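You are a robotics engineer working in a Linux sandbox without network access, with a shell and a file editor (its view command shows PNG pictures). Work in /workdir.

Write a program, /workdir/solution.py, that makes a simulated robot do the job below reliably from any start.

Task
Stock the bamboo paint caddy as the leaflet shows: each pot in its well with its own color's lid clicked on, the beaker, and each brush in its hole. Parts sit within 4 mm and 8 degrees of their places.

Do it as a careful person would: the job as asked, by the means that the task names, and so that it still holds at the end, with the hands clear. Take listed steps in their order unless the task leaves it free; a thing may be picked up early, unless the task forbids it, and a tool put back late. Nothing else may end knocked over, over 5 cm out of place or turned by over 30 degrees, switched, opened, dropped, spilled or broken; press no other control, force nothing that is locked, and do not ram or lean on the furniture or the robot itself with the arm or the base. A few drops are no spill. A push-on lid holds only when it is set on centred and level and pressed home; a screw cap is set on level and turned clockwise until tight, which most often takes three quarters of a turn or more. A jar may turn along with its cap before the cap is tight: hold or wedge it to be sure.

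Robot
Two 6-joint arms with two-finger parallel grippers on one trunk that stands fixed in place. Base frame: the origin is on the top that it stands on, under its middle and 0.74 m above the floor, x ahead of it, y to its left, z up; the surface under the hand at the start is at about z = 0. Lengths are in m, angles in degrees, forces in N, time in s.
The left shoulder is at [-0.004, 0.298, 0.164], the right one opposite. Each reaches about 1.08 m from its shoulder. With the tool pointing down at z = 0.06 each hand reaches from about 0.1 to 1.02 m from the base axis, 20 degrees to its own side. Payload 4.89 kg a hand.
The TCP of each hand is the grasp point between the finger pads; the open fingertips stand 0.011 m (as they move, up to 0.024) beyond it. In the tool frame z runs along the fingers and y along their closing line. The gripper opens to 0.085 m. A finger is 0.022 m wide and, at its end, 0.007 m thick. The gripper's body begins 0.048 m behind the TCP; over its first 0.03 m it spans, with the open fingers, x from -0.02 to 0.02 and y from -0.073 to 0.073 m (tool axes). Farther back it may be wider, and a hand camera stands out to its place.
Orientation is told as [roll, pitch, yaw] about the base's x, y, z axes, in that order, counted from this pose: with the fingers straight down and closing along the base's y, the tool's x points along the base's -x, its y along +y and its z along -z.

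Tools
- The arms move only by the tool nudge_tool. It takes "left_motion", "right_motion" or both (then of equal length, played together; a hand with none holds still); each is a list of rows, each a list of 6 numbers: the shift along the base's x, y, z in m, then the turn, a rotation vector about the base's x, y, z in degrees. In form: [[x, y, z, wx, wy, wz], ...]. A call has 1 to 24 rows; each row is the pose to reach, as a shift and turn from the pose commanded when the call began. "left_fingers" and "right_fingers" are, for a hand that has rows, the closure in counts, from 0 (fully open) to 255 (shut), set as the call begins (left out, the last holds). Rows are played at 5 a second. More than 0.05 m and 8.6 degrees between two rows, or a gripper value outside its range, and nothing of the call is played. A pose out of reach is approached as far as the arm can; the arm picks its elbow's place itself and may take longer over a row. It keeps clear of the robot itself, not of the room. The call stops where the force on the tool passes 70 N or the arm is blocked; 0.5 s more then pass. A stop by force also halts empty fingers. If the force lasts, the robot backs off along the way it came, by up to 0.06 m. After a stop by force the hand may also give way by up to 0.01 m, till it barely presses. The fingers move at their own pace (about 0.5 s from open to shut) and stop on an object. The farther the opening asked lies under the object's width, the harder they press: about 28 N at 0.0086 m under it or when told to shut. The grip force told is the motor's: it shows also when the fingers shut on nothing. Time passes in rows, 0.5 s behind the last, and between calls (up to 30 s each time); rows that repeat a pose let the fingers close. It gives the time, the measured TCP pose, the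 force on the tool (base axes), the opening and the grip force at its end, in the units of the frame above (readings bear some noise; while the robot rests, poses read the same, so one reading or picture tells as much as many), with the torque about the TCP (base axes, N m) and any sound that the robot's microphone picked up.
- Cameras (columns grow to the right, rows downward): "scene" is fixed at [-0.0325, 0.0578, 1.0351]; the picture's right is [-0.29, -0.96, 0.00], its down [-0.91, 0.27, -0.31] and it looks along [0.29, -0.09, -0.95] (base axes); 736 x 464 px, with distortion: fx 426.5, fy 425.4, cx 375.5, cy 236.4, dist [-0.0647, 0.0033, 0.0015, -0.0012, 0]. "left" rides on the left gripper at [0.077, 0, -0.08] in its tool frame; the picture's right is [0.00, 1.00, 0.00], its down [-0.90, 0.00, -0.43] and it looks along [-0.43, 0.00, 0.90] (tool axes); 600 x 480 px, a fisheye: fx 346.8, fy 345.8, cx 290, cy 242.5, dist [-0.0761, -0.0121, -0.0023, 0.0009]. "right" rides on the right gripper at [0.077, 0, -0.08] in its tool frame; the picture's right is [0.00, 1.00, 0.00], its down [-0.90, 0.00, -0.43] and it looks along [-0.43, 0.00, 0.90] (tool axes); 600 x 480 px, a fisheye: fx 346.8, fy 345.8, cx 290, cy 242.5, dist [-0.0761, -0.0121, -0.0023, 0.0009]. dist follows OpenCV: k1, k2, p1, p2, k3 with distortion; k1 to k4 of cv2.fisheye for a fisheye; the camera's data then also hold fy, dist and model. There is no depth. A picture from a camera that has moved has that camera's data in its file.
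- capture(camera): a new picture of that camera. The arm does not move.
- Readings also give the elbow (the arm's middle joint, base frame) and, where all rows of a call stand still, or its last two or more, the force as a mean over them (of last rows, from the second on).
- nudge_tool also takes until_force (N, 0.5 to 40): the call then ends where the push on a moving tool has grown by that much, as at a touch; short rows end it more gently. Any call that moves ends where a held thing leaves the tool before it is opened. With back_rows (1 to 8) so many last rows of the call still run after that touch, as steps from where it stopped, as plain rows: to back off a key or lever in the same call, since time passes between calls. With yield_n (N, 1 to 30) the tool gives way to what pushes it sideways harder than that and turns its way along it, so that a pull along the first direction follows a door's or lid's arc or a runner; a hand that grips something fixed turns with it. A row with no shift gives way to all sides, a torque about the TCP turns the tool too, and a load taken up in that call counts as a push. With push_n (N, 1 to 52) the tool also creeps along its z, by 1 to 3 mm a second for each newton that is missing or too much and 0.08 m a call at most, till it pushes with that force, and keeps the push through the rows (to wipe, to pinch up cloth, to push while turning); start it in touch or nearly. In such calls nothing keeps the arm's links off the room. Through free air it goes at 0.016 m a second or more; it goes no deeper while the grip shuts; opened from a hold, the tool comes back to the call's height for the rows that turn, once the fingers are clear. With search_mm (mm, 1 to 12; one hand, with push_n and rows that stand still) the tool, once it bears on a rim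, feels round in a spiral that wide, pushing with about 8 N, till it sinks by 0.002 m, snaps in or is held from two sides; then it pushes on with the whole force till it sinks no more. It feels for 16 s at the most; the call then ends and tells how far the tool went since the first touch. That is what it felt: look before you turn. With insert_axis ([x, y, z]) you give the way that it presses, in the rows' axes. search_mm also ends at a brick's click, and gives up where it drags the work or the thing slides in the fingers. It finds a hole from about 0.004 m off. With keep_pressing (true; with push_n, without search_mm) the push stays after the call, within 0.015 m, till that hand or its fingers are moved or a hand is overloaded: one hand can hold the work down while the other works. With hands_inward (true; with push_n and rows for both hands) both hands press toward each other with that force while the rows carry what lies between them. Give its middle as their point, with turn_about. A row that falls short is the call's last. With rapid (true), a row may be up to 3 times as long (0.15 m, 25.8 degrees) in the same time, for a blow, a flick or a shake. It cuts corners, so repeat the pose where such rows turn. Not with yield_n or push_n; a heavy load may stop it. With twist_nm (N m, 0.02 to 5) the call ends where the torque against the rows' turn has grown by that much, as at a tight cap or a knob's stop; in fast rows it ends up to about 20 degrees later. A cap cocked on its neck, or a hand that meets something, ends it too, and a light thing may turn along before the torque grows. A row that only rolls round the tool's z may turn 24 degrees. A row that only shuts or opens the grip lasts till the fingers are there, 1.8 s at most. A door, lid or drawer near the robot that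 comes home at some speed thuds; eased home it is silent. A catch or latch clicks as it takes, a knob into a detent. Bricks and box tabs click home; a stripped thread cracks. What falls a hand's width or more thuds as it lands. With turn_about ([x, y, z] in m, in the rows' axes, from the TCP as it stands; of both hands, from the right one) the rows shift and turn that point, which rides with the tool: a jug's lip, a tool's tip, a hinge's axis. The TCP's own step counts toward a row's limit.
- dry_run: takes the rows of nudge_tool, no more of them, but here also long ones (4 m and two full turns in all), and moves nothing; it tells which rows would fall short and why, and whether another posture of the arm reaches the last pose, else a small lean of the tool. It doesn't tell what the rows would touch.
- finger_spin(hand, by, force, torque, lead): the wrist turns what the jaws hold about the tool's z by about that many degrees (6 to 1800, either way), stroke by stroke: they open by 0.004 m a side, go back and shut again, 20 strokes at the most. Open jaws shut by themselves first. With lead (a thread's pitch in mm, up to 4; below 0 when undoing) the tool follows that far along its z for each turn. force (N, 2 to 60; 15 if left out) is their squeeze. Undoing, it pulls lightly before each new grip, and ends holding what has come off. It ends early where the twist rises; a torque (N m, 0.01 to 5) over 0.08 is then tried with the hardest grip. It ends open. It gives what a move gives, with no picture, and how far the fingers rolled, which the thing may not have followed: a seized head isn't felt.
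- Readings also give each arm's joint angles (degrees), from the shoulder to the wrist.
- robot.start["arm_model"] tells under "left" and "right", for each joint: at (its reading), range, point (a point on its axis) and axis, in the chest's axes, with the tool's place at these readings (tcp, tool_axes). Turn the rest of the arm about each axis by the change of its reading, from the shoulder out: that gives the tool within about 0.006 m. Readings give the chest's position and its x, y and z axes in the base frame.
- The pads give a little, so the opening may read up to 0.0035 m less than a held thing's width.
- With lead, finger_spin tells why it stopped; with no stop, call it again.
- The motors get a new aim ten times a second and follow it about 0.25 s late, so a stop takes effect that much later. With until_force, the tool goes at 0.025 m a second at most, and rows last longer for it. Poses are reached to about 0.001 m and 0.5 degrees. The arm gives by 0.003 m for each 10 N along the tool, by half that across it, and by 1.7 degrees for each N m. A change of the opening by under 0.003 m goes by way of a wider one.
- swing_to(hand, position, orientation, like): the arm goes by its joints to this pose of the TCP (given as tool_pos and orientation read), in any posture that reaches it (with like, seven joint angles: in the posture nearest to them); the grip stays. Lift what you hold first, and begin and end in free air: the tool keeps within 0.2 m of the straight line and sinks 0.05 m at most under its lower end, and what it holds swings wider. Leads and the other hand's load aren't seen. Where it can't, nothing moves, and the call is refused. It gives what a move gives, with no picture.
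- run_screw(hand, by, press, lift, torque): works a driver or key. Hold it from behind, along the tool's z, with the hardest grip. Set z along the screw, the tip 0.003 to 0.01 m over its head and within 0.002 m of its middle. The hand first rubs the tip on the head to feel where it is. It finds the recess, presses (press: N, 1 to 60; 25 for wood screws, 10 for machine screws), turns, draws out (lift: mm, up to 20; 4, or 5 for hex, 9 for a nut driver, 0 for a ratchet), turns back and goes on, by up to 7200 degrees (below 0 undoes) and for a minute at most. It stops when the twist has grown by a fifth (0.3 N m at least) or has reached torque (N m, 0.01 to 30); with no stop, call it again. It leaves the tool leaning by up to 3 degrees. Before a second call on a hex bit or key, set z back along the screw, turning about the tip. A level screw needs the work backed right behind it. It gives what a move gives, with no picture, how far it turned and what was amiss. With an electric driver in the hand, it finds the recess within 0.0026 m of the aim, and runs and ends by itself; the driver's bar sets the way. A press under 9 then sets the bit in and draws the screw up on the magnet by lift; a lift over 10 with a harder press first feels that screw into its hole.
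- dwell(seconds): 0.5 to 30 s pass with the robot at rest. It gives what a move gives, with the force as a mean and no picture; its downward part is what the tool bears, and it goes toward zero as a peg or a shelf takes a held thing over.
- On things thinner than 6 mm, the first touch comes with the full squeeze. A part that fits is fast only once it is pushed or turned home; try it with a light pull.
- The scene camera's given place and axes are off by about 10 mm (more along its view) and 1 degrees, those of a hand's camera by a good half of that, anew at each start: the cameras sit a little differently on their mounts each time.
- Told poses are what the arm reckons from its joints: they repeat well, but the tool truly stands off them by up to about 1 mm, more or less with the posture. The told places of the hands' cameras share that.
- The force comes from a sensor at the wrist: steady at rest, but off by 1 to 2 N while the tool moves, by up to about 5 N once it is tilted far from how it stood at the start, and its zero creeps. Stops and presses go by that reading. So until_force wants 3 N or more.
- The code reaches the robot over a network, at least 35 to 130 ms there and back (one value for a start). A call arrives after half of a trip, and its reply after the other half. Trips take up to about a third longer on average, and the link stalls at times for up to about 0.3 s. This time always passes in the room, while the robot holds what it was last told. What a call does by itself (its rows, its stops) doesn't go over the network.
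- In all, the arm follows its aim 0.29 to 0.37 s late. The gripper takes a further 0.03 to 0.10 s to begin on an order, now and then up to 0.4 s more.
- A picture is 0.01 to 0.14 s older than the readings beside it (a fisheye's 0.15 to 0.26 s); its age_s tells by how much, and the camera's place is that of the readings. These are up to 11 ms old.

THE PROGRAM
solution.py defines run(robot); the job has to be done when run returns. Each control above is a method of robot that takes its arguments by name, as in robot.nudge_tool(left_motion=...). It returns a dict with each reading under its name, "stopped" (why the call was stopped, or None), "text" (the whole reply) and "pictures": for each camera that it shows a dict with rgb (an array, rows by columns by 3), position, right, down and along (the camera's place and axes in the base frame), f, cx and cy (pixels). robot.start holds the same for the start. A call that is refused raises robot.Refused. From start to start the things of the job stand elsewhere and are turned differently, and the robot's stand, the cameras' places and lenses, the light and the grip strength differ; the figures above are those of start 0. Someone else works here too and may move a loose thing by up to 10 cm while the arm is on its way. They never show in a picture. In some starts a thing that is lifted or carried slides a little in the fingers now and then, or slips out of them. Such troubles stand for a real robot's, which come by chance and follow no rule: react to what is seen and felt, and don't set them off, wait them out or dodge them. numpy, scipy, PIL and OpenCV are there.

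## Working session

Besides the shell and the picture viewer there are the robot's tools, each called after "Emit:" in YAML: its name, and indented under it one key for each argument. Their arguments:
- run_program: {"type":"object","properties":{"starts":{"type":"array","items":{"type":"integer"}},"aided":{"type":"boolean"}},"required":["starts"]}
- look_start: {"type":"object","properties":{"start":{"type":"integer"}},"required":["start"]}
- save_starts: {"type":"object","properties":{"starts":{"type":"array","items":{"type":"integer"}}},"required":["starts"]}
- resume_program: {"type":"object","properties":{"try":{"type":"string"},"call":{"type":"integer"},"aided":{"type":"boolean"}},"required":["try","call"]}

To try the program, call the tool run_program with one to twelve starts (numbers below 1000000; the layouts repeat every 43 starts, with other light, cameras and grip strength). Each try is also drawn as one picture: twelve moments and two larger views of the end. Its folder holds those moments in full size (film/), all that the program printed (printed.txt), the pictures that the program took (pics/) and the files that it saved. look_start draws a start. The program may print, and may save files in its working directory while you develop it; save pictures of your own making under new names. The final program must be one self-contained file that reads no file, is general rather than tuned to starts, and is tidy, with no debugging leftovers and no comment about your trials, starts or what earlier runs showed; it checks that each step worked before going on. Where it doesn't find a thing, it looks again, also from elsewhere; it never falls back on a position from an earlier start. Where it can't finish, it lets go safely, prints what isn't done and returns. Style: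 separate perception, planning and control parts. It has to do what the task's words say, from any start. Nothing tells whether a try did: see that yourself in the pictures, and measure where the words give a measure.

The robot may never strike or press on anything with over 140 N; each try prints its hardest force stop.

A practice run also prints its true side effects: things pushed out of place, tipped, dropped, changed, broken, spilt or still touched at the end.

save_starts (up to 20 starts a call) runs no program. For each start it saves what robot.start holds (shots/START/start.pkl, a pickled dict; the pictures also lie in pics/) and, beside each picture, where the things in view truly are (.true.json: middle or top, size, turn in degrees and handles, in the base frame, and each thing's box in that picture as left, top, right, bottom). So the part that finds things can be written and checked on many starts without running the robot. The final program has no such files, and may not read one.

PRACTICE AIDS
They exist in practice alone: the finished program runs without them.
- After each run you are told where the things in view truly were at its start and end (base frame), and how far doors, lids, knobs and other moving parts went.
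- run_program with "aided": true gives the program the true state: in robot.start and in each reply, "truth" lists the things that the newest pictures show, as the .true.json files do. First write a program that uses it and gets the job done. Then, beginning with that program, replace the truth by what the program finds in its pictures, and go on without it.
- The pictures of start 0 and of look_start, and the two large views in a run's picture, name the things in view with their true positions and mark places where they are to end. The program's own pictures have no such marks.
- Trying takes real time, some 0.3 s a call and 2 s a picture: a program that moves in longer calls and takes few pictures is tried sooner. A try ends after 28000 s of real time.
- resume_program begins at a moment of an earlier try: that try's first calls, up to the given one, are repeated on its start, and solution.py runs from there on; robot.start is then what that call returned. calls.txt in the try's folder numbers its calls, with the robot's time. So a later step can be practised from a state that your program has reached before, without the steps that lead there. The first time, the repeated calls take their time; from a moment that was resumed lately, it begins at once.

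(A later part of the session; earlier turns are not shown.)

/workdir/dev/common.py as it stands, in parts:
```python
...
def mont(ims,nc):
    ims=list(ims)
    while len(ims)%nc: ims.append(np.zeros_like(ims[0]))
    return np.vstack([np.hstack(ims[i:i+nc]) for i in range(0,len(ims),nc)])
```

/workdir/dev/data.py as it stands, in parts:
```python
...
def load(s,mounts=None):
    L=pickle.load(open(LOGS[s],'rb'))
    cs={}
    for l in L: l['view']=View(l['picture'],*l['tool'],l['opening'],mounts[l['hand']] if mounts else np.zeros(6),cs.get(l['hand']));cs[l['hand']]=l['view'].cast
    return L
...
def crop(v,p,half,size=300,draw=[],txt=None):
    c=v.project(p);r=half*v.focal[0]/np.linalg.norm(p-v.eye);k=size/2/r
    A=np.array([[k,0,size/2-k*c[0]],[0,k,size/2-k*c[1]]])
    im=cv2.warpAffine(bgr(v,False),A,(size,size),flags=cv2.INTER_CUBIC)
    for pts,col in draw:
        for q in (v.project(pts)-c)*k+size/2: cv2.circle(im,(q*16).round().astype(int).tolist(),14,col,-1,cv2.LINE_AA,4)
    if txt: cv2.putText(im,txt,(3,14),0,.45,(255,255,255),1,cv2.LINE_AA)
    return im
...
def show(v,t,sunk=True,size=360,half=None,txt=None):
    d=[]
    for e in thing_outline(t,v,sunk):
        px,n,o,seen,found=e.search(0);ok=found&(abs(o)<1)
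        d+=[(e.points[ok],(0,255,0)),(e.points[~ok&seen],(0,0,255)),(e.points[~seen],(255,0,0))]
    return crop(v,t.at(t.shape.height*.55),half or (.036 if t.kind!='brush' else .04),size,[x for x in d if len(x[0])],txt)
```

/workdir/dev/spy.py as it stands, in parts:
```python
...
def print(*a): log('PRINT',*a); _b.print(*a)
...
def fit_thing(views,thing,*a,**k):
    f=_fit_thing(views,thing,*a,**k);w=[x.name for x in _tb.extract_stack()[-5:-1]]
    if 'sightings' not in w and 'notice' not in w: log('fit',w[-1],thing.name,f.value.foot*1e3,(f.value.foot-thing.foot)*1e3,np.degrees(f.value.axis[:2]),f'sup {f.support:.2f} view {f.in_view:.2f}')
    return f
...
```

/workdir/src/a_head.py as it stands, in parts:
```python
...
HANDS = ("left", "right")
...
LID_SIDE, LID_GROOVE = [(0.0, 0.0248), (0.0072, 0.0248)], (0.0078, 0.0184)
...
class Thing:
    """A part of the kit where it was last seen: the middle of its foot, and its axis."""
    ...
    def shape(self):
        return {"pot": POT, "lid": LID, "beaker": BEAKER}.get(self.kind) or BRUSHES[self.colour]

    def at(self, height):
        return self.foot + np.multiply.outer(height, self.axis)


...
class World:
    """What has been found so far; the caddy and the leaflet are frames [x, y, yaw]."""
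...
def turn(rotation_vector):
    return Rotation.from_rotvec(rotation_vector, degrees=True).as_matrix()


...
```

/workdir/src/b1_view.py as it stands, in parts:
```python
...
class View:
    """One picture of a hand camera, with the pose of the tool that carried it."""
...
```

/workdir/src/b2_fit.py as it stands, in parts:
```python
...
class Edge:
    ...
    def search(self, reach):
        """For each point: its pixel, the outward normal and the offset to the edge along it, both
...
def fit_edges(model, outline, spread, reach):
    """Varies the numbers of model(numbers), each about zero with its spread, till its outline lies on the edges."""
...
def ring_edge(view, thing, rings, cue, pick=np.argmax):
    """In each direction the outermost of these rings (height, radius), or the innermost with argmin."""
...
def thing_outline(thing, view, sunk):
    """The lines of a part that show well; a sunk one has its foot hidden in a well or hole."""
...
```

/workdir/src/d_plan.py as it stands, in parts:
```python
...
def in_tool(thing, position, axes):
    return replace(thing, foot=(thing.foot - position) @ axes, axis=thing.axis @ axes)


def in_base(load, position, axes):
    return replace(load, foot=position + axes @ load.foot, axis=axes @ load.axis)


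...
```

```bash
cd /workdir/dev; cat common.py | head -40; cat > spyload.py <<'EOF'
from data import *
def spy(run):
    out=[];f=open(f'/workdir/runs/{run}/spy.pkl','rb')
    while True:
        try: out.append(pickle.load(f))
        except Exception: break
    return out
def sview(c):
    s=c['state'];h=s['hand']
    return View(c['reply']['pictures'][h],*s['tool'],s['opening'],s['mounts'][h],s['casts'].get(h))
def sworld(c):
    s=c['state'];return World({(t[0],t[1]):Thing(*t) for t in s['things']},s['caddy'],s['leaflet'],set(s['seated']))
def sheld(c):
    s=c['state'];return in_base(Thing(*s['load']),*s['tool'])
def struth(c,name):
    T=c['reply'].get('truth') or []
    if isinstance(T,dict): T=T.get('things',T)
    if isinstance(T,dict): return T.get(name)
    for t in T:
        if t['name']==name: return t
EOF
cat > q1.py <<'EOF'
from spyload import *
L=spy('012_start5')
print(type(L[296]['reply']['truth']), L[296]['reply']['truth'][:2] if isinstance(L[296]['reply']['truth'],list) else list(L[296]['reply']['truth'])[:3])
for n in (276,278,296,299,302,312,319):
    c=L[n]
    for t in c['reply']['truth']:
        if 'purple' in t['name'] or (n<280 and 'blue' in t['name']): print(n,{k:v for k,v in t.items() if k in('name','centre','yaw','tilt','foot_top_z')})
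EOF
python q1.py
```

```text
import pickle,json,numpy as np,cv2
def truth(s):
    T={}
    for k in [s%43]+([s%43+43] if s%43 in (14,33,39) else []):
      for c in ('scene','left','right'):
        for t in json.load(open(f'/workdir/shots/{k}/pics/000_{c}.true.json'))['things']: T[t['name']]=t
    return T
def start(s): return pickle.load(open(f'/workdir/shots/{s}/start.pkl','rb'))
def mont(ims,nc):
    ims=list(ims)
    while len(ims)%nc: ims.append(np.zeros_like(ims[0]))
    return np.vstack([np.hstack(ims[i:i+nc]) for i in range(0,len(ims),nc)])
<class 'list'> [{'name': 'bamboo paint caddy', 'centre': [0.246, -0.203, 0.012], 'size': [0.31, 0.146, 0.024], 'yaw': -165.0, 'tilt': 0, 'foot_top_z': [0.0, 0.024]}, {'name': 'yellow paint pot', 'centre': [0.357, -0.134, 0.026], 'size': [0.044, 0.044, 0.036], 'yaw': -169.0, 'tilt': 0, 'foot_top_z': [0.008, 0.044]}]
276 {'name': 'purple paint pot', 'centre': [0.168, -0.184, 0.026], 'yaw': -121.0, 'tilt': 0, 'foot_top_z': [0.008, 0.044]}
276 {'name': 'blue paint pot', 'centre': [0.375, -0.204, 0.026], 'yaw': 168.0, 'tilt': 0, 'foot_top_z': [0.008, 0.044]}
276 {'name': 'blue detail brush', 'centre': [0.561, -0.555, 0.071], 'yaw': -105.0, 'tilt': 0, 'foot_top_z': [0.006, 0.136]}
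276 {'name': 'purple pot lid', 'centre': [0.201, -0.446, 0.024], 'yaw': -91.0, 'tilt': 0, 'foot_top_z': [0.02, 0.028]}
278 {'name': 'purple paint pot', 'centre': [0.168, -0.184, 0.026], 'yaw': -121.0, 'tilt': 0, 'foot_top_z': [0.008, 0.044]}
278 {'name': 'blue paint pot', 'centre': [0.375, -0.204, 0.026], 'yaw': 168.0, 'tilt': 0, 'foot_top_z': [0.008, 0.044]}
278 {'name': 'blue detail brush', 'centre': [0.561, -0.555, 0.071], 'yaw': -105.0, 'tilt': 0, 'foot_top_z': [0.006, 0.136]}
278 {'name': 'purple pot lid', 'centre': [0.201, -0.446, 0.024], 'yaw': -91.0, 'tilt': 0, 'foot_top_z': [0.02, 0.028]}
296 {'name': 'purple paint pot', 'centre': [0.168, -0.184, 0.026], 'yaw': -121.0, 'tilt': 0, 'foot_top_z': [0.008, 0.044]}
296 {'name': 'purple pot lid', 'centre': [0.156, -0.175, 0.137], 'yaw': 19.0, 'tilt': 2, 'foot_top_z': [0.132, 0.142]}
299 {'name': 'purple paint pot', 'centre': [0.168, -0.184, 0.026], 'yaw': -121.0, 'tilt': 0, 'foot_top_z': [0.008, 0.044]}
299 {'name': 'purple pot lid', 'centre': [0.17, -0.188, 0.052], 'yaw': 19.0, 'tilt': 2, 'foot_top_z': [0.047, 0.058]}
302 {'name': 'purple paint pot', 'centre': [0.168, -0.184, 0.026], 'yaw': -121.0, 'tilt': 0, 'foot_top_z': [0.008, 0.044]}
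302 {'name': 'purple pot lid', 'centre': [0.171, -0.188, 0.052], 'yaw': 19.0, 'tilt': 8, 'foot_top_z': [0.043, 0.061]}
312 {'name': 'purple paint pot', 'centre': [0.168, -0.184, 0.026], 'yaw': -120.0, 'tilt': 0, 'foot_top_z': [0.008, 0.044]}
312 {'name': 'purple pot lid', 'centre': [0.172, -0.189, 0.053], 'yaw': 18.0, 'tilt': 6, 'foot_top_z': [0.045, 0.061]}
319 {'name': 'purple paint pot', 'centre': [0.167, -0.184, 0.026], 'yaw': -120.0, 'tilt': 0, 'foot_top_z': [0.008, 0.044]}
319 {'name': 'purple pot lid', 'centre': [0.172, -0.188, 0.052], 'yaw': 18.0, 'tilt': 5, 'foot_top_z': [0.045, 0.059]}
```

```bash
cd /workdir/dev; cat > q1.py <<'EOF'
from spyload import *
L=spy('012_start5')
ims=[]
for n in (276,296):
    c=L[n];v=sview(c);t=sheld(c)
    f=fit_thing([v],t,.005,.004,5.,sunk=False)
    ims+=[crop(v,t.at(.004),.04,480),show(v,t,False,480,.04),show(v,f.value,False,480,.04)]
cv2.imwrite('/tmp/a.png',mont(ims,3))
EOF
python q1.py
```

```text
(no output)
```

View /tmp/a.png

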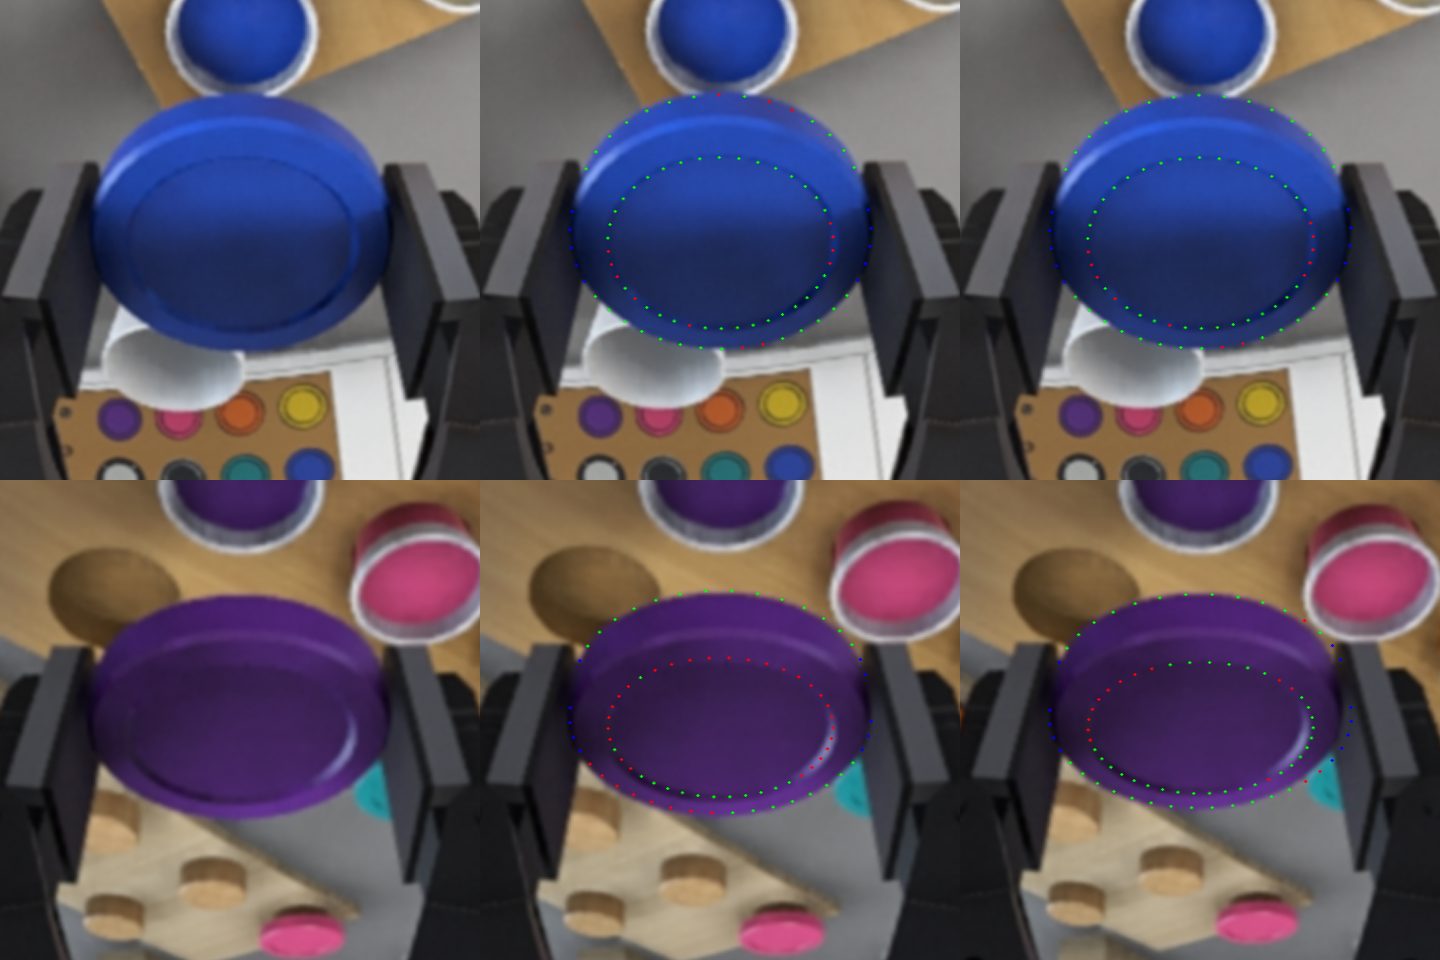

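```bash
cd /workdir/dev; cat > mkheld.py <<'EOF'
# extract all captures (with truth) from spy logs into small per-run pickles of index info
from spyload import *
import sys
NAME={'pot':'%s paint pot','lid':'%s pot lid'}
def tname(c,load):
    for t in c['reply'].get('truth',[]):
        w=t['name'].split()
        if w[-1]==load[0] and (w[0]==load[1] or load[0]=='beaker'): return t
if __name__=='__main__':
  for run in sys.argv[1:]:
    L=spy(run);prev=None
    for c in L:
        s=c.get('state')
        if not s: continue
        if not s['load']: prev=None;continue
        t=tname(c,s['load'])
        l=Thing(*s['load'])
        if prev is None: prev=l;first=True
        else: first=False
        if t is None: continue
        p,R=s['tool'];d=((np.array(t['centre'])-p)@R-prev.at(prev.shape.height/2))*1e3
        pt=np.degrees(np.arccos((R@prev.axis)[2]))
        if np.linalg.norm(d)>1.9 or abs(t['tilt']-pt)>1.4: print(run[9:],c['n'],s['hand'][0],l.name,'first' if first else '     ','true-prior',d.round(1),'tilt true',t['tilt'],'prior %.1f'%pt,'grasp tilt %.0f'%np.degrees(prev.axis[0]))
EOF
python mkheld.py 011_start0 012_start{1,2,4,5,6,7,8,9,10,12,20,24} | awk '{k=$1 $4 $5; c[k]++; if(c[k]<=3) print}'
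```

```text
0 279 r ('lid', 'blue') first true-prior [ 0.4  0.6 -0.3] tilt true 2 prior 0.5 grasp tilt -0
1 351 l ('lid', 'yellow')       true-prior [-0.  -0.3  0.1] tilt true 7 prior 2.1 grasp tilt 0
1 360 l ('lid', 'yellow')       true-prior [0.5 0.2 0.2] tilt true 10 prior 5.0 grasp tilt 0
1 379 l ('lid', 'yellow')       true-prior [-0.7  0.7 -0.1] tilt true 8 prior 15.0 grasp tilt 0
5 296 l ('lid', 'purple') first true-prior [-0.3 -0.6  0.1] tilt true 2 prior 0.3 grasp tilt -10
5 302 l ('lid', 'purple')       true-prior [-1.4 -0.2 -0.2] tilt true 8 prior 2.3 grasp tilt -10
5 319 l ('lid', 'purple')       true-prior [-1.1  0.1 -0.2] tilt true 5 prior 8.5 grasp tilt -10
6 281 l ('lid', 'purple') first true-prior [-0.5  0.7 -0.6] tilt true 2 prior 0.4 grasp tilt -19
6 293 l ('lid', 'purple')       true-prior [-0.4  0.3 -0.1] tilt true 7 prior 1.5 grasp tilt -19
6 305 l ('lid', 'purple')       true-prior [-0.8  0.5 -0.3] tilt true 10 prior 5.4 grasp tilt -19
7 355 l ('lid', 'orange') first true-prior [-0.1 -0.3 -0. ] tilt true 2 prior 0.5 grasp tilt -10
7 388 l ('lid', 'yellow')       true-prior [-0.3 -0.3  0.2] tilt true 9 prior 2.1 grasp tilt -10
7 394 l ('lid', 'yellow')       true-prior [-0.6  0.3 -1.1] tilt true 12 prior 8.0 grasp tilt -10
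7 406 l ('lid', 'yellow')       true-prior [-0.9 -0.  -1.5] tilt true 13 prior 16.1 grasp tilt -10
8 322 l ('lid', 'pink')       true-prior [-0.1  0.9 -0. ] tilt true 9 prior 5.1 grasp tilt 0
8 330 l ('lid', 'pink')       true-prior [-0.8  0.2 -0.6] tilt true 9 prior 1.4 grasp tilt 0
8 336 l ('lid', 'pink')       true-prior [-0.7  0.8  0.1] tilt true 10 prior 1.9 grasp tilt 0
8 368 l ('lid', 'orange')       true-prior [-0.7  0.8  0.3] tilt true 9 prior 6.2 grasp tilt 0
10 77 r ('pot', 'teal') first true-prior [-0.9  0.4 -0.2] tilt true 2 prior 0.6 grasp tilt 0
12 292 r ('lid', 'blue') first true-prior [-0.5 -0.7  0.6] tilt true 2 prior 0.2 grasp tilt -0
12 378 l ('lid', 'orange') first true-prior [-0.1  1.3  0.2] tilt true 2 prior 0.2 grasp tilt -0
12 413 l ('lid', 'yellow')       true-prior [-1.   0.6 -0.8] tilt true 10 prior 2.6 grasp tilt -10
12 421 l ('lid', 'yellow')       true-prior [-1.3  0.8 -0.8] tilt true 11 prior 9.4 grasp tilt -10
12 430 l ('lid', 'yellow')       true-prior [-1.2 -0.4 -0.5] tilt true 12 prior 16.2 grasp tilt -10
20 388 r ('lid', 'yellow') first true-prior [-0.2  0.  -2.8] tilt true 0 prior 0.3 grasp tilt 0
20 390 r ('lid', 'yellow')       true-prior [ 0.5 -0.1 -2.8] tilt true 1 prior 0.2 grasp tilt 0
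24 1096 l ('brush', 'green') first true-prior [ 1.  -0.3  0.2] tilt true 4 prior 0.7 grasp tilt -0
24 1098 l ('brush', 'green')       true-prior [ 1.8 -0.2  0.4] tilt true 0 prior 3.9 grasp tilt -0
24 1102 l ('brush', 'green')       true-prior [1.8 0.1 0.2] tilt true 1 prior 4.9 grasp tilt -0
```

```bash
cd /workdir/dev; cat > mkheld2.py <<'EOF'
from mkheld import *
import sys
out=[]
for run in sys.argv[2:]:
    L=spy(run);k=0
    for c in L:
        s=c.get('state')
        if not s: continue
        if not s['load']: k=0;continue
        if k==0: prior=s['load']
        out.append(dict(run=run,n=c['n'],k=k,prior=prior,state=s,reply=dict(pictures=c['reply']['pictures']),truth=tname(c,s['load'])));k+=1
pickle.dump(out,open(sys.argv[1],'wb'));print(len(out))
EOF
python mkheld2.py /workdir/dev/held1.pkl 011_start0 012_start{1,2,4,5,6,7,8,9,10,12,20,24}
cat > q2.py <<'EOF'
from spyload import *
H=pickle.load(open('held1.pkl','rb'))
for kind in ('lid','pot','beaker','brush'):
  for hand in HANDS:
    D=[]
    for a,b in zip(H,H[1:]):
        if a['k']==0 and b['k']==1 and a['prior'][0]==kind and a['state']['hand']==hand:
            p,f=Thing(*a['prior']),Thing(*b['state']['load'])
            d=np.r_[(f.foot-p.foot)*1e3,np.degrees(f.axis-p.axis)[:2]];D.append(d)
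            if kind=='lid' and np.linalg.norm(d[:3])>2: print(a['run'],a['n'],hand,p.name,d.round(1))
    if D: print(kind,hand,len(D),np.mean(D,0),np.std(D,0))
EOF
python q2.py
```

```text
521
012_start1 284 left ('lid', 'purple') [ 1.7 -0.1 -2.7 -1.5 -0.9]
012_start1 326 left ('lid', 'orange') [ 0.8  0.8 -1.9 -0.9 -1.6]
012_start1 345 left ('lid', 'yellow') [ 1.5  0.7 -1.9 -1.8 -0.6]
012_start4 283 left ('lid', 'purple') [ 1.2  1.1 -1.4 -0.8 -1.3]
012_start4 334 left ('lid', 'orange') [ 1.3  0.3 -1.8 -1.6  0.4]
012_start5 296 left ('lid', 'purple') [ 2.7  0.5 -4.  -2.3  0.3]
012_start6 281 left ('lid', 'purple') [ 1.8  1.3 -3.  -1.6 -1.2]
012_start7 312 left ('lid', 'purple') [-2.3 -0.4  2.5  2.9 -0.9]
012_start7 338 left ('lid', 'pink') [ 2.   1.2 -2.7 -2.1 -0.6]
012_start7 376 left ('lid', 'yellow') [ 2.4  0.8 -3.2 -2.2 -1. ]
012_start8 311 left ('lid', 'pink') [ 3.  -0.8 -1.5  5.1 -6.5]
012_start8 359 left ('lid', 'orange') [ 2.7 -0.7 -1.5  6.  -6. ]
012_start9 301 left ('lid', 'pink') [ 1.3  0.5 -1.4 -1.6 -0.3]
012_start10 234 left ('lid', 'teal') [ 1.8  0.8 -2.3 -1.6 -0.7]
012_start10 278 left ('lid', 'purple') [ 0.8 -0.4 -1.8 -0.8  1.6]
012_start12 378 left ('lid', 'orange') [ 0.6  1.1 -1.6 -0.9 -2. ]
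012_start12 399 left ('lid', 'yellow') [ 2.2  1.4 -3.9 -1.8 -2.3]
lid left 54 [ 0.9   0.26 -1.29 -0.31 -0.5 ] [0.86 0.48 1.02 1.74 1.41]
012_start12 292 right ('lid', 'blue') [ 0.9 -0.2 -1.8 -0.9  0.9]
012_start20 388 right ('lid', 'yellow') [ 0.4  0.8 -3.9  0.  -0.7]
lid right 30 [ 0.38  0.33 -0.82  0.   -0.36] [0.25 0.35 0.66 0.43 0.67]
pot left 14 [-0.25  0.   -0.04  0.49  0.14] [0.22 0.42 0.21 0.15 0.41]
pot right 76 [-0.42  0.28  0.17  0.57 -0.03] [0.3  0.5  0.29 0.23 0.37]
beaker left 8 [-0.15 -0.03 -0.8   0.38  0.12] [0.33 0.36 0.58 0.2  0.22]
beaker right 1 [-0.43 -0.28 -0.48  0.35  0.34] [0. 0. 0. 0. 0.]
brush left 4 [ 2.7   0.19 -0.36 -1.71 -0.14] [2.54 0.25 0.22 1.54 0.13]
brush right 23 [ 0.63  0.08 -0.25 -0.39  0.23] [0.47 0.48 0.08 0.35 0.39]
```

```bash
cd /workdir; grep -n "^38[0-9] \|^39[0-4] " runs/012_start20/spy.txt | cut -c1-200; n=$(grep -n "does not show in its well" runs/012_start20/spy.txt | head -1 | cut -d: -f1); sed -n "$((n-8)),$((n+22))p" runs/012_start20/spy.txt | cut -c1-200; echo; n=$(grep -n "left the tool" runs/012_start24/spy.txt | head -1 | cut -d: -f1); sed -n "$((n-8)),$((n+8))p" runs/012_start24/spy.txt | cut -c1-330
```

```text
516:380 608.5 r 1 [0.2428, -0.6654, 0.0622] [-0.2, -0.3, -79.9] F [0.6, 0.9, -0.5] w 0.0645 0.1 head pan, tilt: [-34.0, 56.1]
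517:381 609.4 r 1 [0.2415, -0.6657, 0.0629] [0.1, 0.1, -79.9] F [1.3, 1.3, -0.9] w 0.0645 0.0 head pan, tilt: [-34.0, 56.1]
518:382 610.4 r 1 [0.242, -0.6646, 0.0628] [0.1, 0.1, -79.9] F [1.2, 1.0, -0.4] w 0.0645 0.0 head pan, tilt: [-34.0, 56.1]
519:383 612.4 r 6 [0.2423, -0.6651, 0.0352] [0.1, 0.1, -79.9] F [0.6, 0.8, -0.6] w 0.0645 0.0 head pan, tilt: [-34.0, 56.1]
520:384 613.8 r 2 [0.2423, -0.6651, 0.0351] [0.1, 0.1, -79.9] F [1.2, 0.8, -0.5] w 0.0504 21.6 head pan, tilt: [-34.0, 56.1]
521:385 615.8 r 6 [0.2422, -0.6645, 0.1104] [-0.2, 0.1, -79.9] F [0.5, 0.7, -1.4] w 0.0504 21.5 head pan, tilt: [-34.0, 56.1]
522:386 dry_run
523:387 621.1 r 22 [0.3556, -0.25, 0.1483] [-0.2, 0.2, 49.8] F [0.9, 0.4, -0.7] w 0.0499 21.4 head pan, tilt: [-34.0, 56.1]
524:388 capture attempt seat carry
529:389 623.4 r 7 [0.357, -0.2514, 0.0623] [0.3, 0.3, 49.8] F [1.3, 1.0, -0.6] w 0.0499 21.7 head pan, tilt: [-34.0, 56.1]
530:390 capture stock attempt seat
533:391 626.1 r 10 [0.3579, -0.2508, 0.0509] [0.2, 0.3, 49.7] F [1.4, 0.3, -0.2] w 0.0499 21.0 head pan, tilt: [-34.0, 56.1] heard: snap stopped in row 10 (right hand): the force on the tool changed b
534:392 627.5 r 2 [0.3579, -0.2508, 0.0509] [0.3, 0.3, 50.3] F [1.1, 0.4, -0.9] w 0.0592 0.1 head pan, tilt: [-34.0, 56.1]
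535:393 629.5 r 6 [0.3574, -0.2511, 0.1259] [0.1, 0.0, 50.3] F [0.9, 0.6, -1.4] w 0.0592 0.1 head pan, tilt: [-34.0, 56.1]
536:394 capture g stock attempt
354 dry_run
355 575.7 r 13 [0.3851, -0.3433, 0.1423] [0.1, 20.2, -50.1] F [0.1, 0.5, -0.9] w 0.0504 21.8 head pan, tilt: [-34.0, 56.1]
356 capture attempt seat carry
   # fit measure_load ('lid', 'orange') [ 382.8 -340.   128. ] [0.3 0.4 0.5] [-1.2  0.3] sup 0.86 view 0.86
   # load ('lid', 'orange') [-1.2  0.3 14.8] [20.7 -0.7]
357 577.4 r 4 [0.364, -0.3185, 0.1284] [-0.3, 21.1, -50.2] F [0.4, 0.0, -0.9] w 0.0504 22.5 head pan, tilt: [-34.0, 56.1]
   # caddy [ 404.7 -370.7  274.7]
   # fit confirm ('pot', 'orange') [ 362.1 -315.8    8.1] [ 0.1 -0.8  0.1] [-0. -0.] sup 0.51 view 1.00
   # PRINT orange lid: its pot does not show in its well
358 579.1 r 4 [0.364, -0.3186, 0.1284] [0.2, 21.2, -50.0] F [1.2, 0.2, -0.5] w 0.0504 21.7 head pan, tilt: [-34.0, 56.1]
359 dry_run
360 580.8 r 4 [0.3865, -0.3447, 0.1411] [0.2, 21.2, -50.0] F [0.2, 0.5, -1.1] w 0.0504 21.6 head pan, tilt: [-34.0, 56.1]
361 capture attempt seat carry
   # fit measure_load ('lid', 'orange') [ 384.  -341.2  127.1] [-0.1  0.   0.2] [-0.4 -0.6] sup 0.85 view 0.85
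   # load ('lid', 'orange') [-1.1  0.3 14.6] [20.5 -0.5]
362 582.5 r 4 [0.3639, -0.3187, 0.1277] [-0.3, 21.1, -50.2] F [0.3, 0.6, -0.9] w 0.0504 21.9 head pan, tilt: [-34.0, 56.1]
   # caddy [ 404.8 -370.9  274.8]
   # fit confirm ('pot', 'orange') [ 362.2 -316.1    8. ] [ 0.1 -0.8 -0. ] [-0. -0.] sup 0.53 view 1.00
   # PRINT orange lid: its pot does not show in its well
363 584.2 r 4 [0.364, -0.3187, 0.1277] [-0.3, 21.1, -50.2] F [0.5, 0.6, -0.9] w 0.0504 21.8 head pan, tilt: [-34.0, 56.1]
364 dry_run
365 588.7 r 18 [0.3872, -0.2859, 0.1411] [0.5, 21.0, 50.1] F [0.9, 0.6, 0.5] w 0.0504 21.6 head pan, tilt: [-34.0, 56.1]
366 capture attempt seat carry
   # fit measure_load ('lid', 'orange') [ 384.  -289.   127.2] [-0.2 -0.1  0.1] [ 1.9 -0.4] sup 0.69 view 0.85
   # load ('lid', 'orange') [-0.8  0.4 14.5] [19.7 -1.2]
367 590.4 r 4 [0.3648, -0.3123, 0.1277] [-0.2, 20.1, 50.3] F [0.8, 0.8, 0.2] w 0.0504 21.7 head pan, tilt: [-34.0, 56.1]
   # caddy [ 404.3 -370.3  274.8]
   # fit confirm ('pot', 'orange') [ 361.7 -315.8    8. ] [ 0.3 -1.2 -0. ] [-0. -0.] sup 0.59 view 1.00
368 592.5 r 6 [0.3649, -0.313, 0.0649] [0.1, 19.8, 49.9] F [1.0, 1.4, 0.6] w 0.0504 21.6 head pan, tilt: [-34.0, 56.1]
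369 capture stock attempt seat
   # fit measure_load ('lid', 'orange') [ 361.9 -315.9   50.9] [-0. -0.  0.] [ 0.7 -0.7] sup 0.72 view 0.85

210 capture stock attempt fetch
   # fit fetch ('pot', 'yellow') [348.5 313.1   0.2] [-0.3  0.3  0.1] [-0.1 -0.1] sup 0.88 view 1.00
211 320.3 r 1 [0.3487, 0.3123, 0.071] [-0.2, 0.2, 59.9] F [-0.3, -0.6, 0.3] w 0.0553 0.0
212 321.2 r 1 [0.3485, 0.3136, 0.0712] [0.1, -0.5, 59.9] F [-0.2, -0.8, 0.5] w 0.0553 0.1
213 322.1 r 1 [0.3478, 0.3128, 0.0711] [0.3, 0.0, 59.9] F [-0.5, -0.5, -0.2] w 0.0553 0.0
214 323.1 r 1 [0.3489, 0.3128, 0.0715] [-0.1, 0.2, 59.9] F [-0.5, -0.1, 0.2] w 0.0553 0.0
215 325.0 r 6 [0.3488, 0.3128, 0.043] [-0.1, 0.2, 59.9] F [-0.5, -0.9, 0.3] w 0.0553 0.0
216 326.3 r 2 [0.3489, 0.3128, 0.0434] [-0.1, 0.2, 59.9] F [0.3, -1.3, 1.6] w 0.0435 29.5
217 328.6 r 6 [0.3493, 0.313, 0.1181] [-0.1, 0.2, 59.9] F [-0.3, -0.9, 0.0] w 0.034 0.0 stopped in row 6 (right hand): the held thing left the tool; the commanded pose is now the measured one
   # PRINT yellow pot: stopped in row 6 (right hand): the held thing left the tool; the commanded pose is now the measured one
218 330.1 r 4 [0.3493, 0.313, 0.1181] [-0.1, 0.2, 59.9] F [-0.4, -0.7, -0.2] w 0.034 0.0
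219 dry_run
220 333.0 r 4 [0.3493, 0.313, 0.1181] [-0.1, 0.2, 59.9] F [-0.5, -0.8, -0.2] w 0.0553 0.1
221 capture stock attempt fetch
   # fit confirm ('pot', 'yellow') [348.8 312.8   0.1] [0. 0. 0.] [ 0. -0.] sup 0.00 view 0.00
222 dry_run
223 336.6 l 11 [0.4788, 0.4674, 0.3803] [-0.1, 0.0, 25.1] F [-0.6, -0.1, 0.2] w 0.0852 0.0
```

```bash
cd /workdir/dev; cat > q3.py <<'EOF'
from spyload import *
H=[h for h in pickle.load(open('held1.pkl','rb')) if h['prior'][0]=='lid' and h['k']==0]
# unwrapped silhouette strips at the prior pose
ims=[]
for h in H[::3]:
    v=sview(h);t=sheld(h)
    ims.append(show(v,t,False,240,.033,h['run'][9:]+h['state']['hand'][0]+' %.0f'%np.degrees(h['prior'][3][0])))
cv2.imwrite('/tmp/a.png',mont(ims,7))
O=[]
for h in H:
    v=sview(h);t=sheld(h);e=ring_edge(v,t,LID_SIDE,any_change)
    px,n,o,seen,found=e.search(.002);tol=1/np.linalg.norm(n[0]);O.append(np.where(found,o*tol,np.nan))
O=np.array(O);print(np.nanmedian(O,0));print(np.nanstd(O,0));print(px[::5])
EOF
python q3.py 2>/dev/null
```

```text
[ 0.    0.    0.25  0.5   0.25  0.25  0.25 -0.25  0.    0.25  0.25  0.38  0.5   0.75  1.    1.    1.    1.    1.    0.88  0.88  1.    0.75  0.75  1.    1.    1.    1.    1.    1.    0.75  0.75  0.75
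  0.75  0.5   0.5   0.25  0.25  0.25  0.25]
[0.85 0.94 0.92 1.12 1.29 0.91 1.05 1.31 1.43 1.23 1.22 1.06 1.   0.96 0.67 0.81 0.81 0.99 1.15 1.11 1.13 1.19 1.28 0.98 1.22 0.99 0.73 0.92 1.07 1.04 1.04 1.09 1.13 1.31 1.36 1.32 1.06 1.3  0.83
 0.87]
[[246.82 279.91]
 [220.75 335.7 ]
 [242.77 374.09]
 [290.63 390.24]
 [341.4  379.06]
 [372.67 344.41]
 [359.09 287.96]
 [306.86 263.84]]
```

View /tmp/a.png

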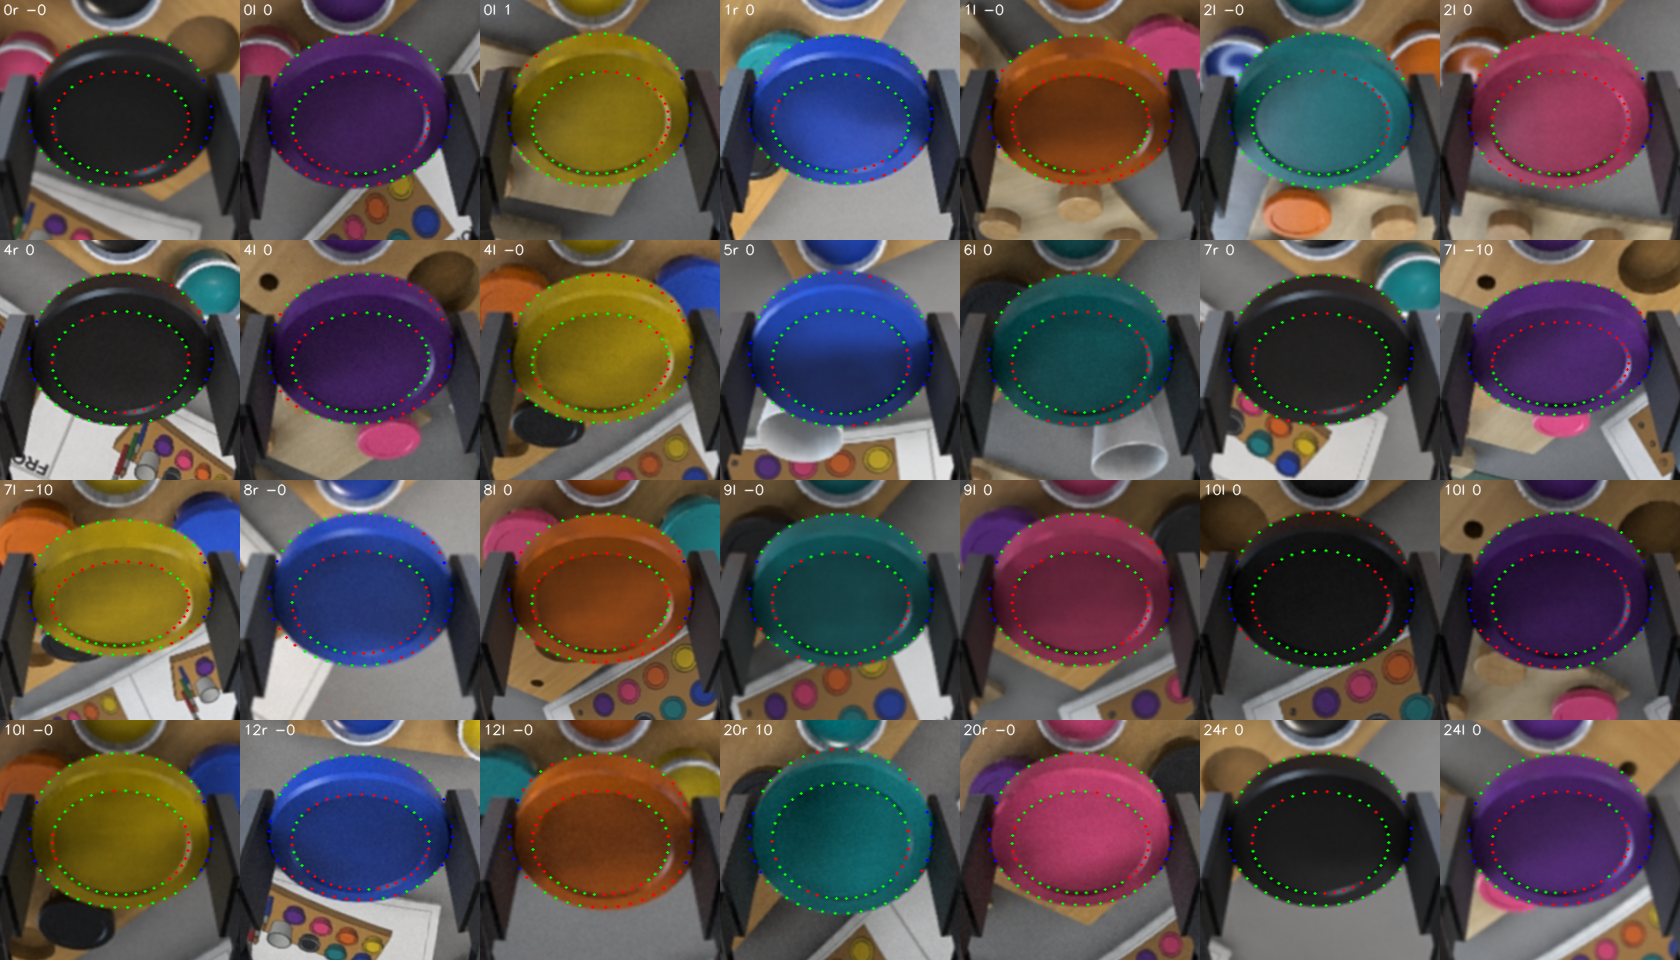

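```bash
cd /workdir/dev; cat > q4.py <<'EOF'
import spyload,data
from spyload import *
H=[h for h in pickle.load(open('held1.pkl','rb')) if h['prior'][0]=='lid' and h['k']==0 and (h['run'],h['n'])!=('012_start20',388)]
V=[(sview(h),Thing(*h['prior'])) for h in H]
def test(label,rings,cue,spread,pert=(0,0,0)):
    D=[];S=[]
    for v,load in V:
        pivot=load.shape.grip_height
        def moved(c):
            axis=turn([c[3],c[4]+pert[2],0])@load.axis
            return in_base(replace(load,foot=load.at(pivot)+c[:3]+[pert[0],0,pert[1]]-pivot*axis,axis=axis),v.position,v.axes)
        f=fit_edges(moved,lambda t:[ring_edge(v,t,rings,cue)],spread,.005)
        l=in_tool(f.value,v.position,v.axes)
        D.append(np.r_[(l.at(pivot)-load.at(pivot))*1e3,np.degrees(l.axis-load.axis)[:2]]);S.append(f.support)
    D=np.array(D);print(label,'mean',D.mean(0),'std',D.std(0),'max',abs(D).max(0),'sup',np.percentile(S,[0,10,50]))
R=[(0,.0249),(.0073,.0251)]
for sp in [(.005,.005,.004,5,5),(.003,.001,.003,1,5),(.002,.001,.002,1,3),(.001,.001,.003,1,3),(.0007,.0007,.0007,1,1.5)]:
    print(sp)
    test('any',R,any_change,sp)
    test('any pert',R,any_change,sp,(0,.003,0))
    test('any pert',R,any_change,sp,(0,0,8))
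EOF
OMP_NUM_THREADS=1 python q4.py
```

```text
(0.005, 0.005, 0.004, 5, 5)
any mean [-0.19  0.26  0.25  0.42 -0.29] std [0.29 0.38 0.52 0.76 0.8 ] max [1.33 1.61 4.13 5.32 3.33] sup [0.69 0.93 1.  ]
any pert mean [-0.39  0.29  0.62  0.56 -0.51] std [0.34 0.37 0.78 1.13 1.41] max [1.62 1.65 4.55 4.93 7.08] sup [0.67 0.93 1.  ]
any pert mean [ 0.16  0.29 -0.21 -0.63 -0.54] std [0.29 0.38 0.44 1.61 1.18] max [0.91 1.62 1.67 7.62 5.  ] sup [0.59 0.93 1.  ]
(0.003, 0.001, 0.003, 1, 5)
any mean [-0.17  0.24  0.2   0.4  -0.11] std [0.26 0.35 0.48 0.71 0.31] max [1.1  1.02 3.71 5.5  0.74] sup [0.7  0.93 1.  ]
any pert mean [-0.46  0.25  0.72  0.68 -0.12] std [0.31 0.36 0.81 1.32 0.32] max [1.49 1.02 4.46 5.22 0.79] sup [0.68 0.93 1.  ]
any pert mean [ 0.13  0.23 -0.22 -0.42 -0.11] std [0.27 0.33 0.61 1.03 0.29] max [0.78 0.98 3.23 6.14 0.73] sup [0.7  0.93 1.  ]
(0.002, 0.001, 0.002, 1, 3)
any mean [-0.12  0.24  0.14  0.31 -0.12] std [0.23 0.35 0.42 0.69 0.3 ] max [0.81 1.   3.23 5.6  0.74] sup [0.7  0.93 1.  ]
any pert mean [-0.56  0.26  0.82  1.01 -0.12] std [0.28 0.36 0.55 0.94 0.31] max [1.44 1.04 4.27 4.96 0.75] sup [0.66 0.93 1.  ]
any pert mean [ 0.5   0.21 -0.76 -1.39 -0.09] std [0.21 0.32 0.49 1.06 0.26] max [1.   0.9  1.89 7.32 0.62] sup [0.63 0.91 0.97]
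(0.001, 0.001, 0.003, 1, 3)
any mean [-0.09  0.24  0.09  0.27 -0.11] std [0.18 0.35 0.46 0.69 0.3 ] max [0.84 1.02 3.31 5.65 0.75] sup [0.7  0.93 1.  ]
any pert mean [-0.27  0.25  0.39  0.5  -0.12] std [0.2  0.35 0.57 0.92 0.32] max [1.13 1.02 3.78 5.31 0.77] sup [0.7  0.93 1.  ]
any pert mean [ 0.41  0.21 -0.64 -1.25 -0.09] std [0.18 0.32 0.56 1.03 0.26] max [0.79 0.94 2.4  6.83 0.62] sup [0.7  0.91 0.97]
(0.0007, 0.0007, 0.0007, 1, 1.5)
any mean [-0.04  0.22 -0.01  0.21 -0.12] std [0.18 0.33 0.15 0.19 0.31] max [0.53 0.93 0.53 0.7  0.74] sup [0.9  0.93 1.  ]
any pert mean [-1.    0.21  1.53  1.66 -0.07] std [0.2  0.28 0.17 0.44 0.2 ] max [1.51 0.76 2.16 2.22 0.53] sup [0.67 0.83 0.97]
any pert mean [ 0.63  0.08  0.14 -6.36  0.07] std [0.2  0.19 0.49 1.15 0.16] max [1.09 0.47 0.91 8.13 0.49] sup [0.24 0.42 0.59]
```

```bash
cd /workdir/dev; cat > q5.py <<'EOF'
from spyload import *
H=[h for h in pickle.load(open('held1.pkl','rb')) if h['prior'][0]=='brush' and h['k']==0]
ims=[]
for h in H[-12:]:
    v=sview(h);t=sheld(h)
    d=[]
    for e in thing_outline(t,v,False):
        px,n,o,seen,found=e.search(0);ok=found&(abs(o)<1)
        d+=[(e.points[ok],(0,255,0)),(e.points[~ok&seen],(0,0,255)),(e.points[~seen],(255,0,0))]
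    ims.append(crop(v,t.at(.06),.06,520,[x for x in d if len(x[0])])[:,130:390].copy())
    cv2.putText(ims[-1],h['run'][9:]+h['state']['hand'][0]+' %.0f'%np.degrees(h['prior'][3][0]),(3,14),0,.5,(255,255,255))
cv2.imwrite('/tmp/a.png',mont(ims,6))
EOF
python q5.py; cd ..; grep -n "brush" runs/012_start24/spy.txt | cut -c1-150 | head -60
```

```text
1070:   # fit confirm ('brush', 'blue') [ 321.5 -381.3    5.9] [-1.1  2.   0. ] [ 0.1 -0. ] sup 1.00 view 1.00
1073:   # fit fetch ('brush', 'blue') [ 321.4 -381.6    6. ] [-0.1 -0.3  0.1] [ 0.2 -0.1] sup 0.98 view 1.00
1083:   # fit measure_load ('brush', 'blue') [ 405.1 -118.8  103. ] [-1.2  1.8  0.2] [ 1.2 -0.9] sup 0.75 view 0.89
1084:   # load ('brush', 'blue') [ 2.6 -0.  92.5] [-1.6  0. ]
1088:   # fit measure_load ('brush', 'blue') [ 402.6 -117.6   30.4] [-4.8  2.9  0.1] [ 3.  -1.7] sup 0.96 view 0.87
1089:   # load ('brush', 'blue') [ 8.2 -0.9 92.2] [-5.4  0.8]
1102:   # fit measure_load ('brush', 'blue') [ 402.2 -118.2   29.9] [-3.8  2.7  0.1] [ 3.1 -1.4] sup 0.81 view 0.88
1103:   # load ('brush', 'blue') [12.8 -1.2 91.6] [-8.5  0.8]
1110:   # fit measure_load ('brush', 'blue') [ 402.5 -117.    29.8] [-4.8  4.3  0.3] [ 4.  -1.8] sup 0.73 view 0.88
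1111:   # load ('brush', 'blue') [19.2 -1.  90.2] [-12.6   1.2]
1121:   # fit measure_load ('brush', 'blue') [ 401.9 -116.5   30.5] [-3.1  3.4  0. ] [ 2.1 -0.6] sup 0.72 view 0.89
1122:   # load ('brush', 'blue') [23.4 -0.4 88.2] [-14.8   0.6]
1126:   # PRINT blue brush: it does not go home
1131:   # fit measure_load ('brush', 'blue') [ 393.  -111.1   99. ] [ 4.6 -6.  -0. ] [-3.   4.1] sup 0.60 view 0.89
1132:   # fit measure_load ('brush', 'blue') [ 396.7 -112.7   91.6] [ 8.3 -7.5 -7.4] [-0.4  1.5] sup 0.67 view 0.92
1133:   # load ('brush', 'blue') [14.4 -0.8 97.7] [-13.6   0.9]
1138:   # fit measure_load ('brush', 'blue') [ 401.7 -116.4   30.7] [-4.7  4.1  0.4] [ 3.7 -1.7] sup 0.76 view 0.88
1139:   # load ('brush', 'blue') [20.4 -0.7 95.8] [-17.3   1. ]
1150:   # fit measure_load ('brush', 'blue') [ 401.1 -116.2   30.2] [-4.9  3.6  0.1] [ 3.2 -0.3] sup 0.48 view 0.83
1151:   # fit measure_load ('brush', 'blue') [ 405.2 -119.4   22.5] [-0.7  0.4 -7.5] [1.2 0.7] sup 0.76 view 0.92
1152:   # load ('brush', 'blue') [21.  -0.7 95.3] [-17.7   0.9]
1161:   # fit measure_load ('brush', 'blue') [ 401.1 -116.7   30.1] [-6.7  4.8  0.2] [ 4.  -0.8] sup 0.47 view 0.83
1162:   # fit measure_load ('brush', 'blue') [ 405.  -118.9   23.9] [-2.8  2.6 -6. ] [0.8 0.3] sup 0.70 view 0.92
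1163:   # load ('brush', 'blue') [24.1 -0.5 92.4] [-18.2   0.9]
1176:   # fit measure_load ('brush', 'blue') [ 401.  -116.3   30. ] [-4.   3.   0.6] [ 5.8 -3.3] sup 0.55 view 0.86
1177:   # fit measure_load ('brush', 'blue') [ 404.  -118.4   25. ] [-0.9  0.8 -4.4] [-0.   1.2] sup 0.75 view 0.89
1178:   # load ('brush', 'blue') [24.8 -0.5 90.6] [-17.6   0.8]
1185:   # PRINT blue brush: it does not go home
1190:   # fit measure_load ('brush', 'blue') [402.2 -97.2  98.9] [ 1.1 -5.   0.2] [-0.7  7.3] sup 0.65 view 0.88
1191:   # load ('brush', 'blue') [18.5 -0.3 87.8] [-10.6   0.4]
1196:   # fit measure_load ('brush', 'blue') [ 409.6 -135.8   31.6] [  2.8 -15.2   1.5] [-1.9 10.1] sup 0.98 view 0.86
1197:   # load ('brush', 'blue') [ 3.1 -0.1 89.2] [-0.1 -0. ]
1204:   # fit confirm ('brush', 'blue') [ 406.7 -120.1    8. ] [-0.1  0.6  0. ] [ 0.1 -0.1] sup 0.95 view 1.00
1205:   # STOCKED (('brush', 'blue'),) True 293
1209:   # fit confirm ('brush', 'green') [ 201.4 -383.5    6. ] [-0.3 -0.3 -0. ] [0.1 0. ] sup 0.95 view 1.00
1212:   # fit fetch ('brush', 'green') [ 201.7 -383.4    5.9] [ 0.3  0.1 -0. ] [0.2 0. ] sup 1.00 view 1.00
1219:   # fit measure_load ('brush', 'green') [399.1 -59.2 102.4] [-0.1  0.7  0.4] [ 0.  -0.4] sup 0.90 view 0.88
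1220:   # load ('brush', 'green') [ 16.5   0.1 100.5] [-10.1  -0.1]
1229:   # fit measure_load ('brush', 'green') [404.4 -75.5  31. ] [-0.7  0.3  0.3] [0.3 0. ] sup 0.91 view 0.88
1230:   # load ('brush', 'green') [ 17.   -0.4 100.1] [-10.1   0.4]
1238:   # fit measure_load ('brush', 'green') [404.6 -73.5  30.6] [-0.4  1.5  0. ] [ 0.2 -0.5] sup 0.91 view 0.85
1239:   # load ('brush', 'green') [18.3 -0.3 99. ] [-10.7   0.1]
1247:   # fit measure_load ('brush', 'green') [405.7 -77.3  30.3] [-0.1 -1.1  0.1] [ 0.6 -0.3] sup 0.85 view 0.88
1248:   # load ('brush', 'green') [ 17.7  -0.8 100.7] [-11.1   0.8]
1259:   # fit measure_load ('brush', 'green') [404.8 -72.9  30.3] [0.6 0.7 0. ] [ 0.2 -0.1] sup 0.88 view 0.88
1260:   # load ('brush', 'green') [ 18.1  -0.  100.6] [-11.4   0. ]
1269:   # fit confirm ('brush', 'green') [406.4 -80.1   8. ] [ 1.4 -5.1  0. ] [-0. -0.] sup 0.84 view 1.00
1270:   # PRINT green brush: it does not show in its place
1275:   # fit confirm ('brush', 'green') [406.2 -80.    8. ] [ 1.2 -5.   0. ] [ 0.1 -0.1] sup 0.84 view 1.00
1278:   # fit fetch ('brush', 'green') [405.7 -80.    8.1] [-0.5 -0.   0. ] [ 0.3 -0.1] sup 0.81 view 1.00
1289:   # fit measure_load ('brush', 'green') [402.8 -68.7 103.8] [-2.2  6.7  0.6] [ 1.8 -3.7] sup 0.93 view 0.84
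1290:   # load ('brush', 'green') [  8.2  -0.3 101.4] [-4.5  0.3]
1294:   # fit measure_load ('brush', 'green') [404.1 -72.9  30.1] [-0.5  0.6  0.3] [ 0.7 -0.5] sup 0.85 view 0.87
1295:   # load ('brush', 'green') [  8.9  -0.5 101. ] [-4.8  0.5]
1300:   # fit measure_load ('brush', 'green') [406.7 -75.4  29.4] [ 1.  -0.4  0. ] [-0.8  0.2] sup 0.89 view 0.87
1301:   # load ('brush', 'green') [  8.3   0.3 101.5] [-4.6 -0.3]
1310:   # fit confirm ('brush', 'green') [405.2 -74.8   8. ] [ 0.2 -0.2  0. ] [ 0.  -0.1] sup 1.00 view 1.00
1311:   # STOCKED (('brush', 'green'),) True 294
1315:   # fit confirm ('brush', 'red') [ 261.7 -382.5    6. ] [-0.6 -0.6 -0. ] [0. 0.] sup 0.95 view 1.00
1318:   # fit fetch ('brush', 'red') [ 261.5 -382.5    6. ] [-0.2  0.   0. ] [ 0. -0.] sup 1.00 view 1.00
```

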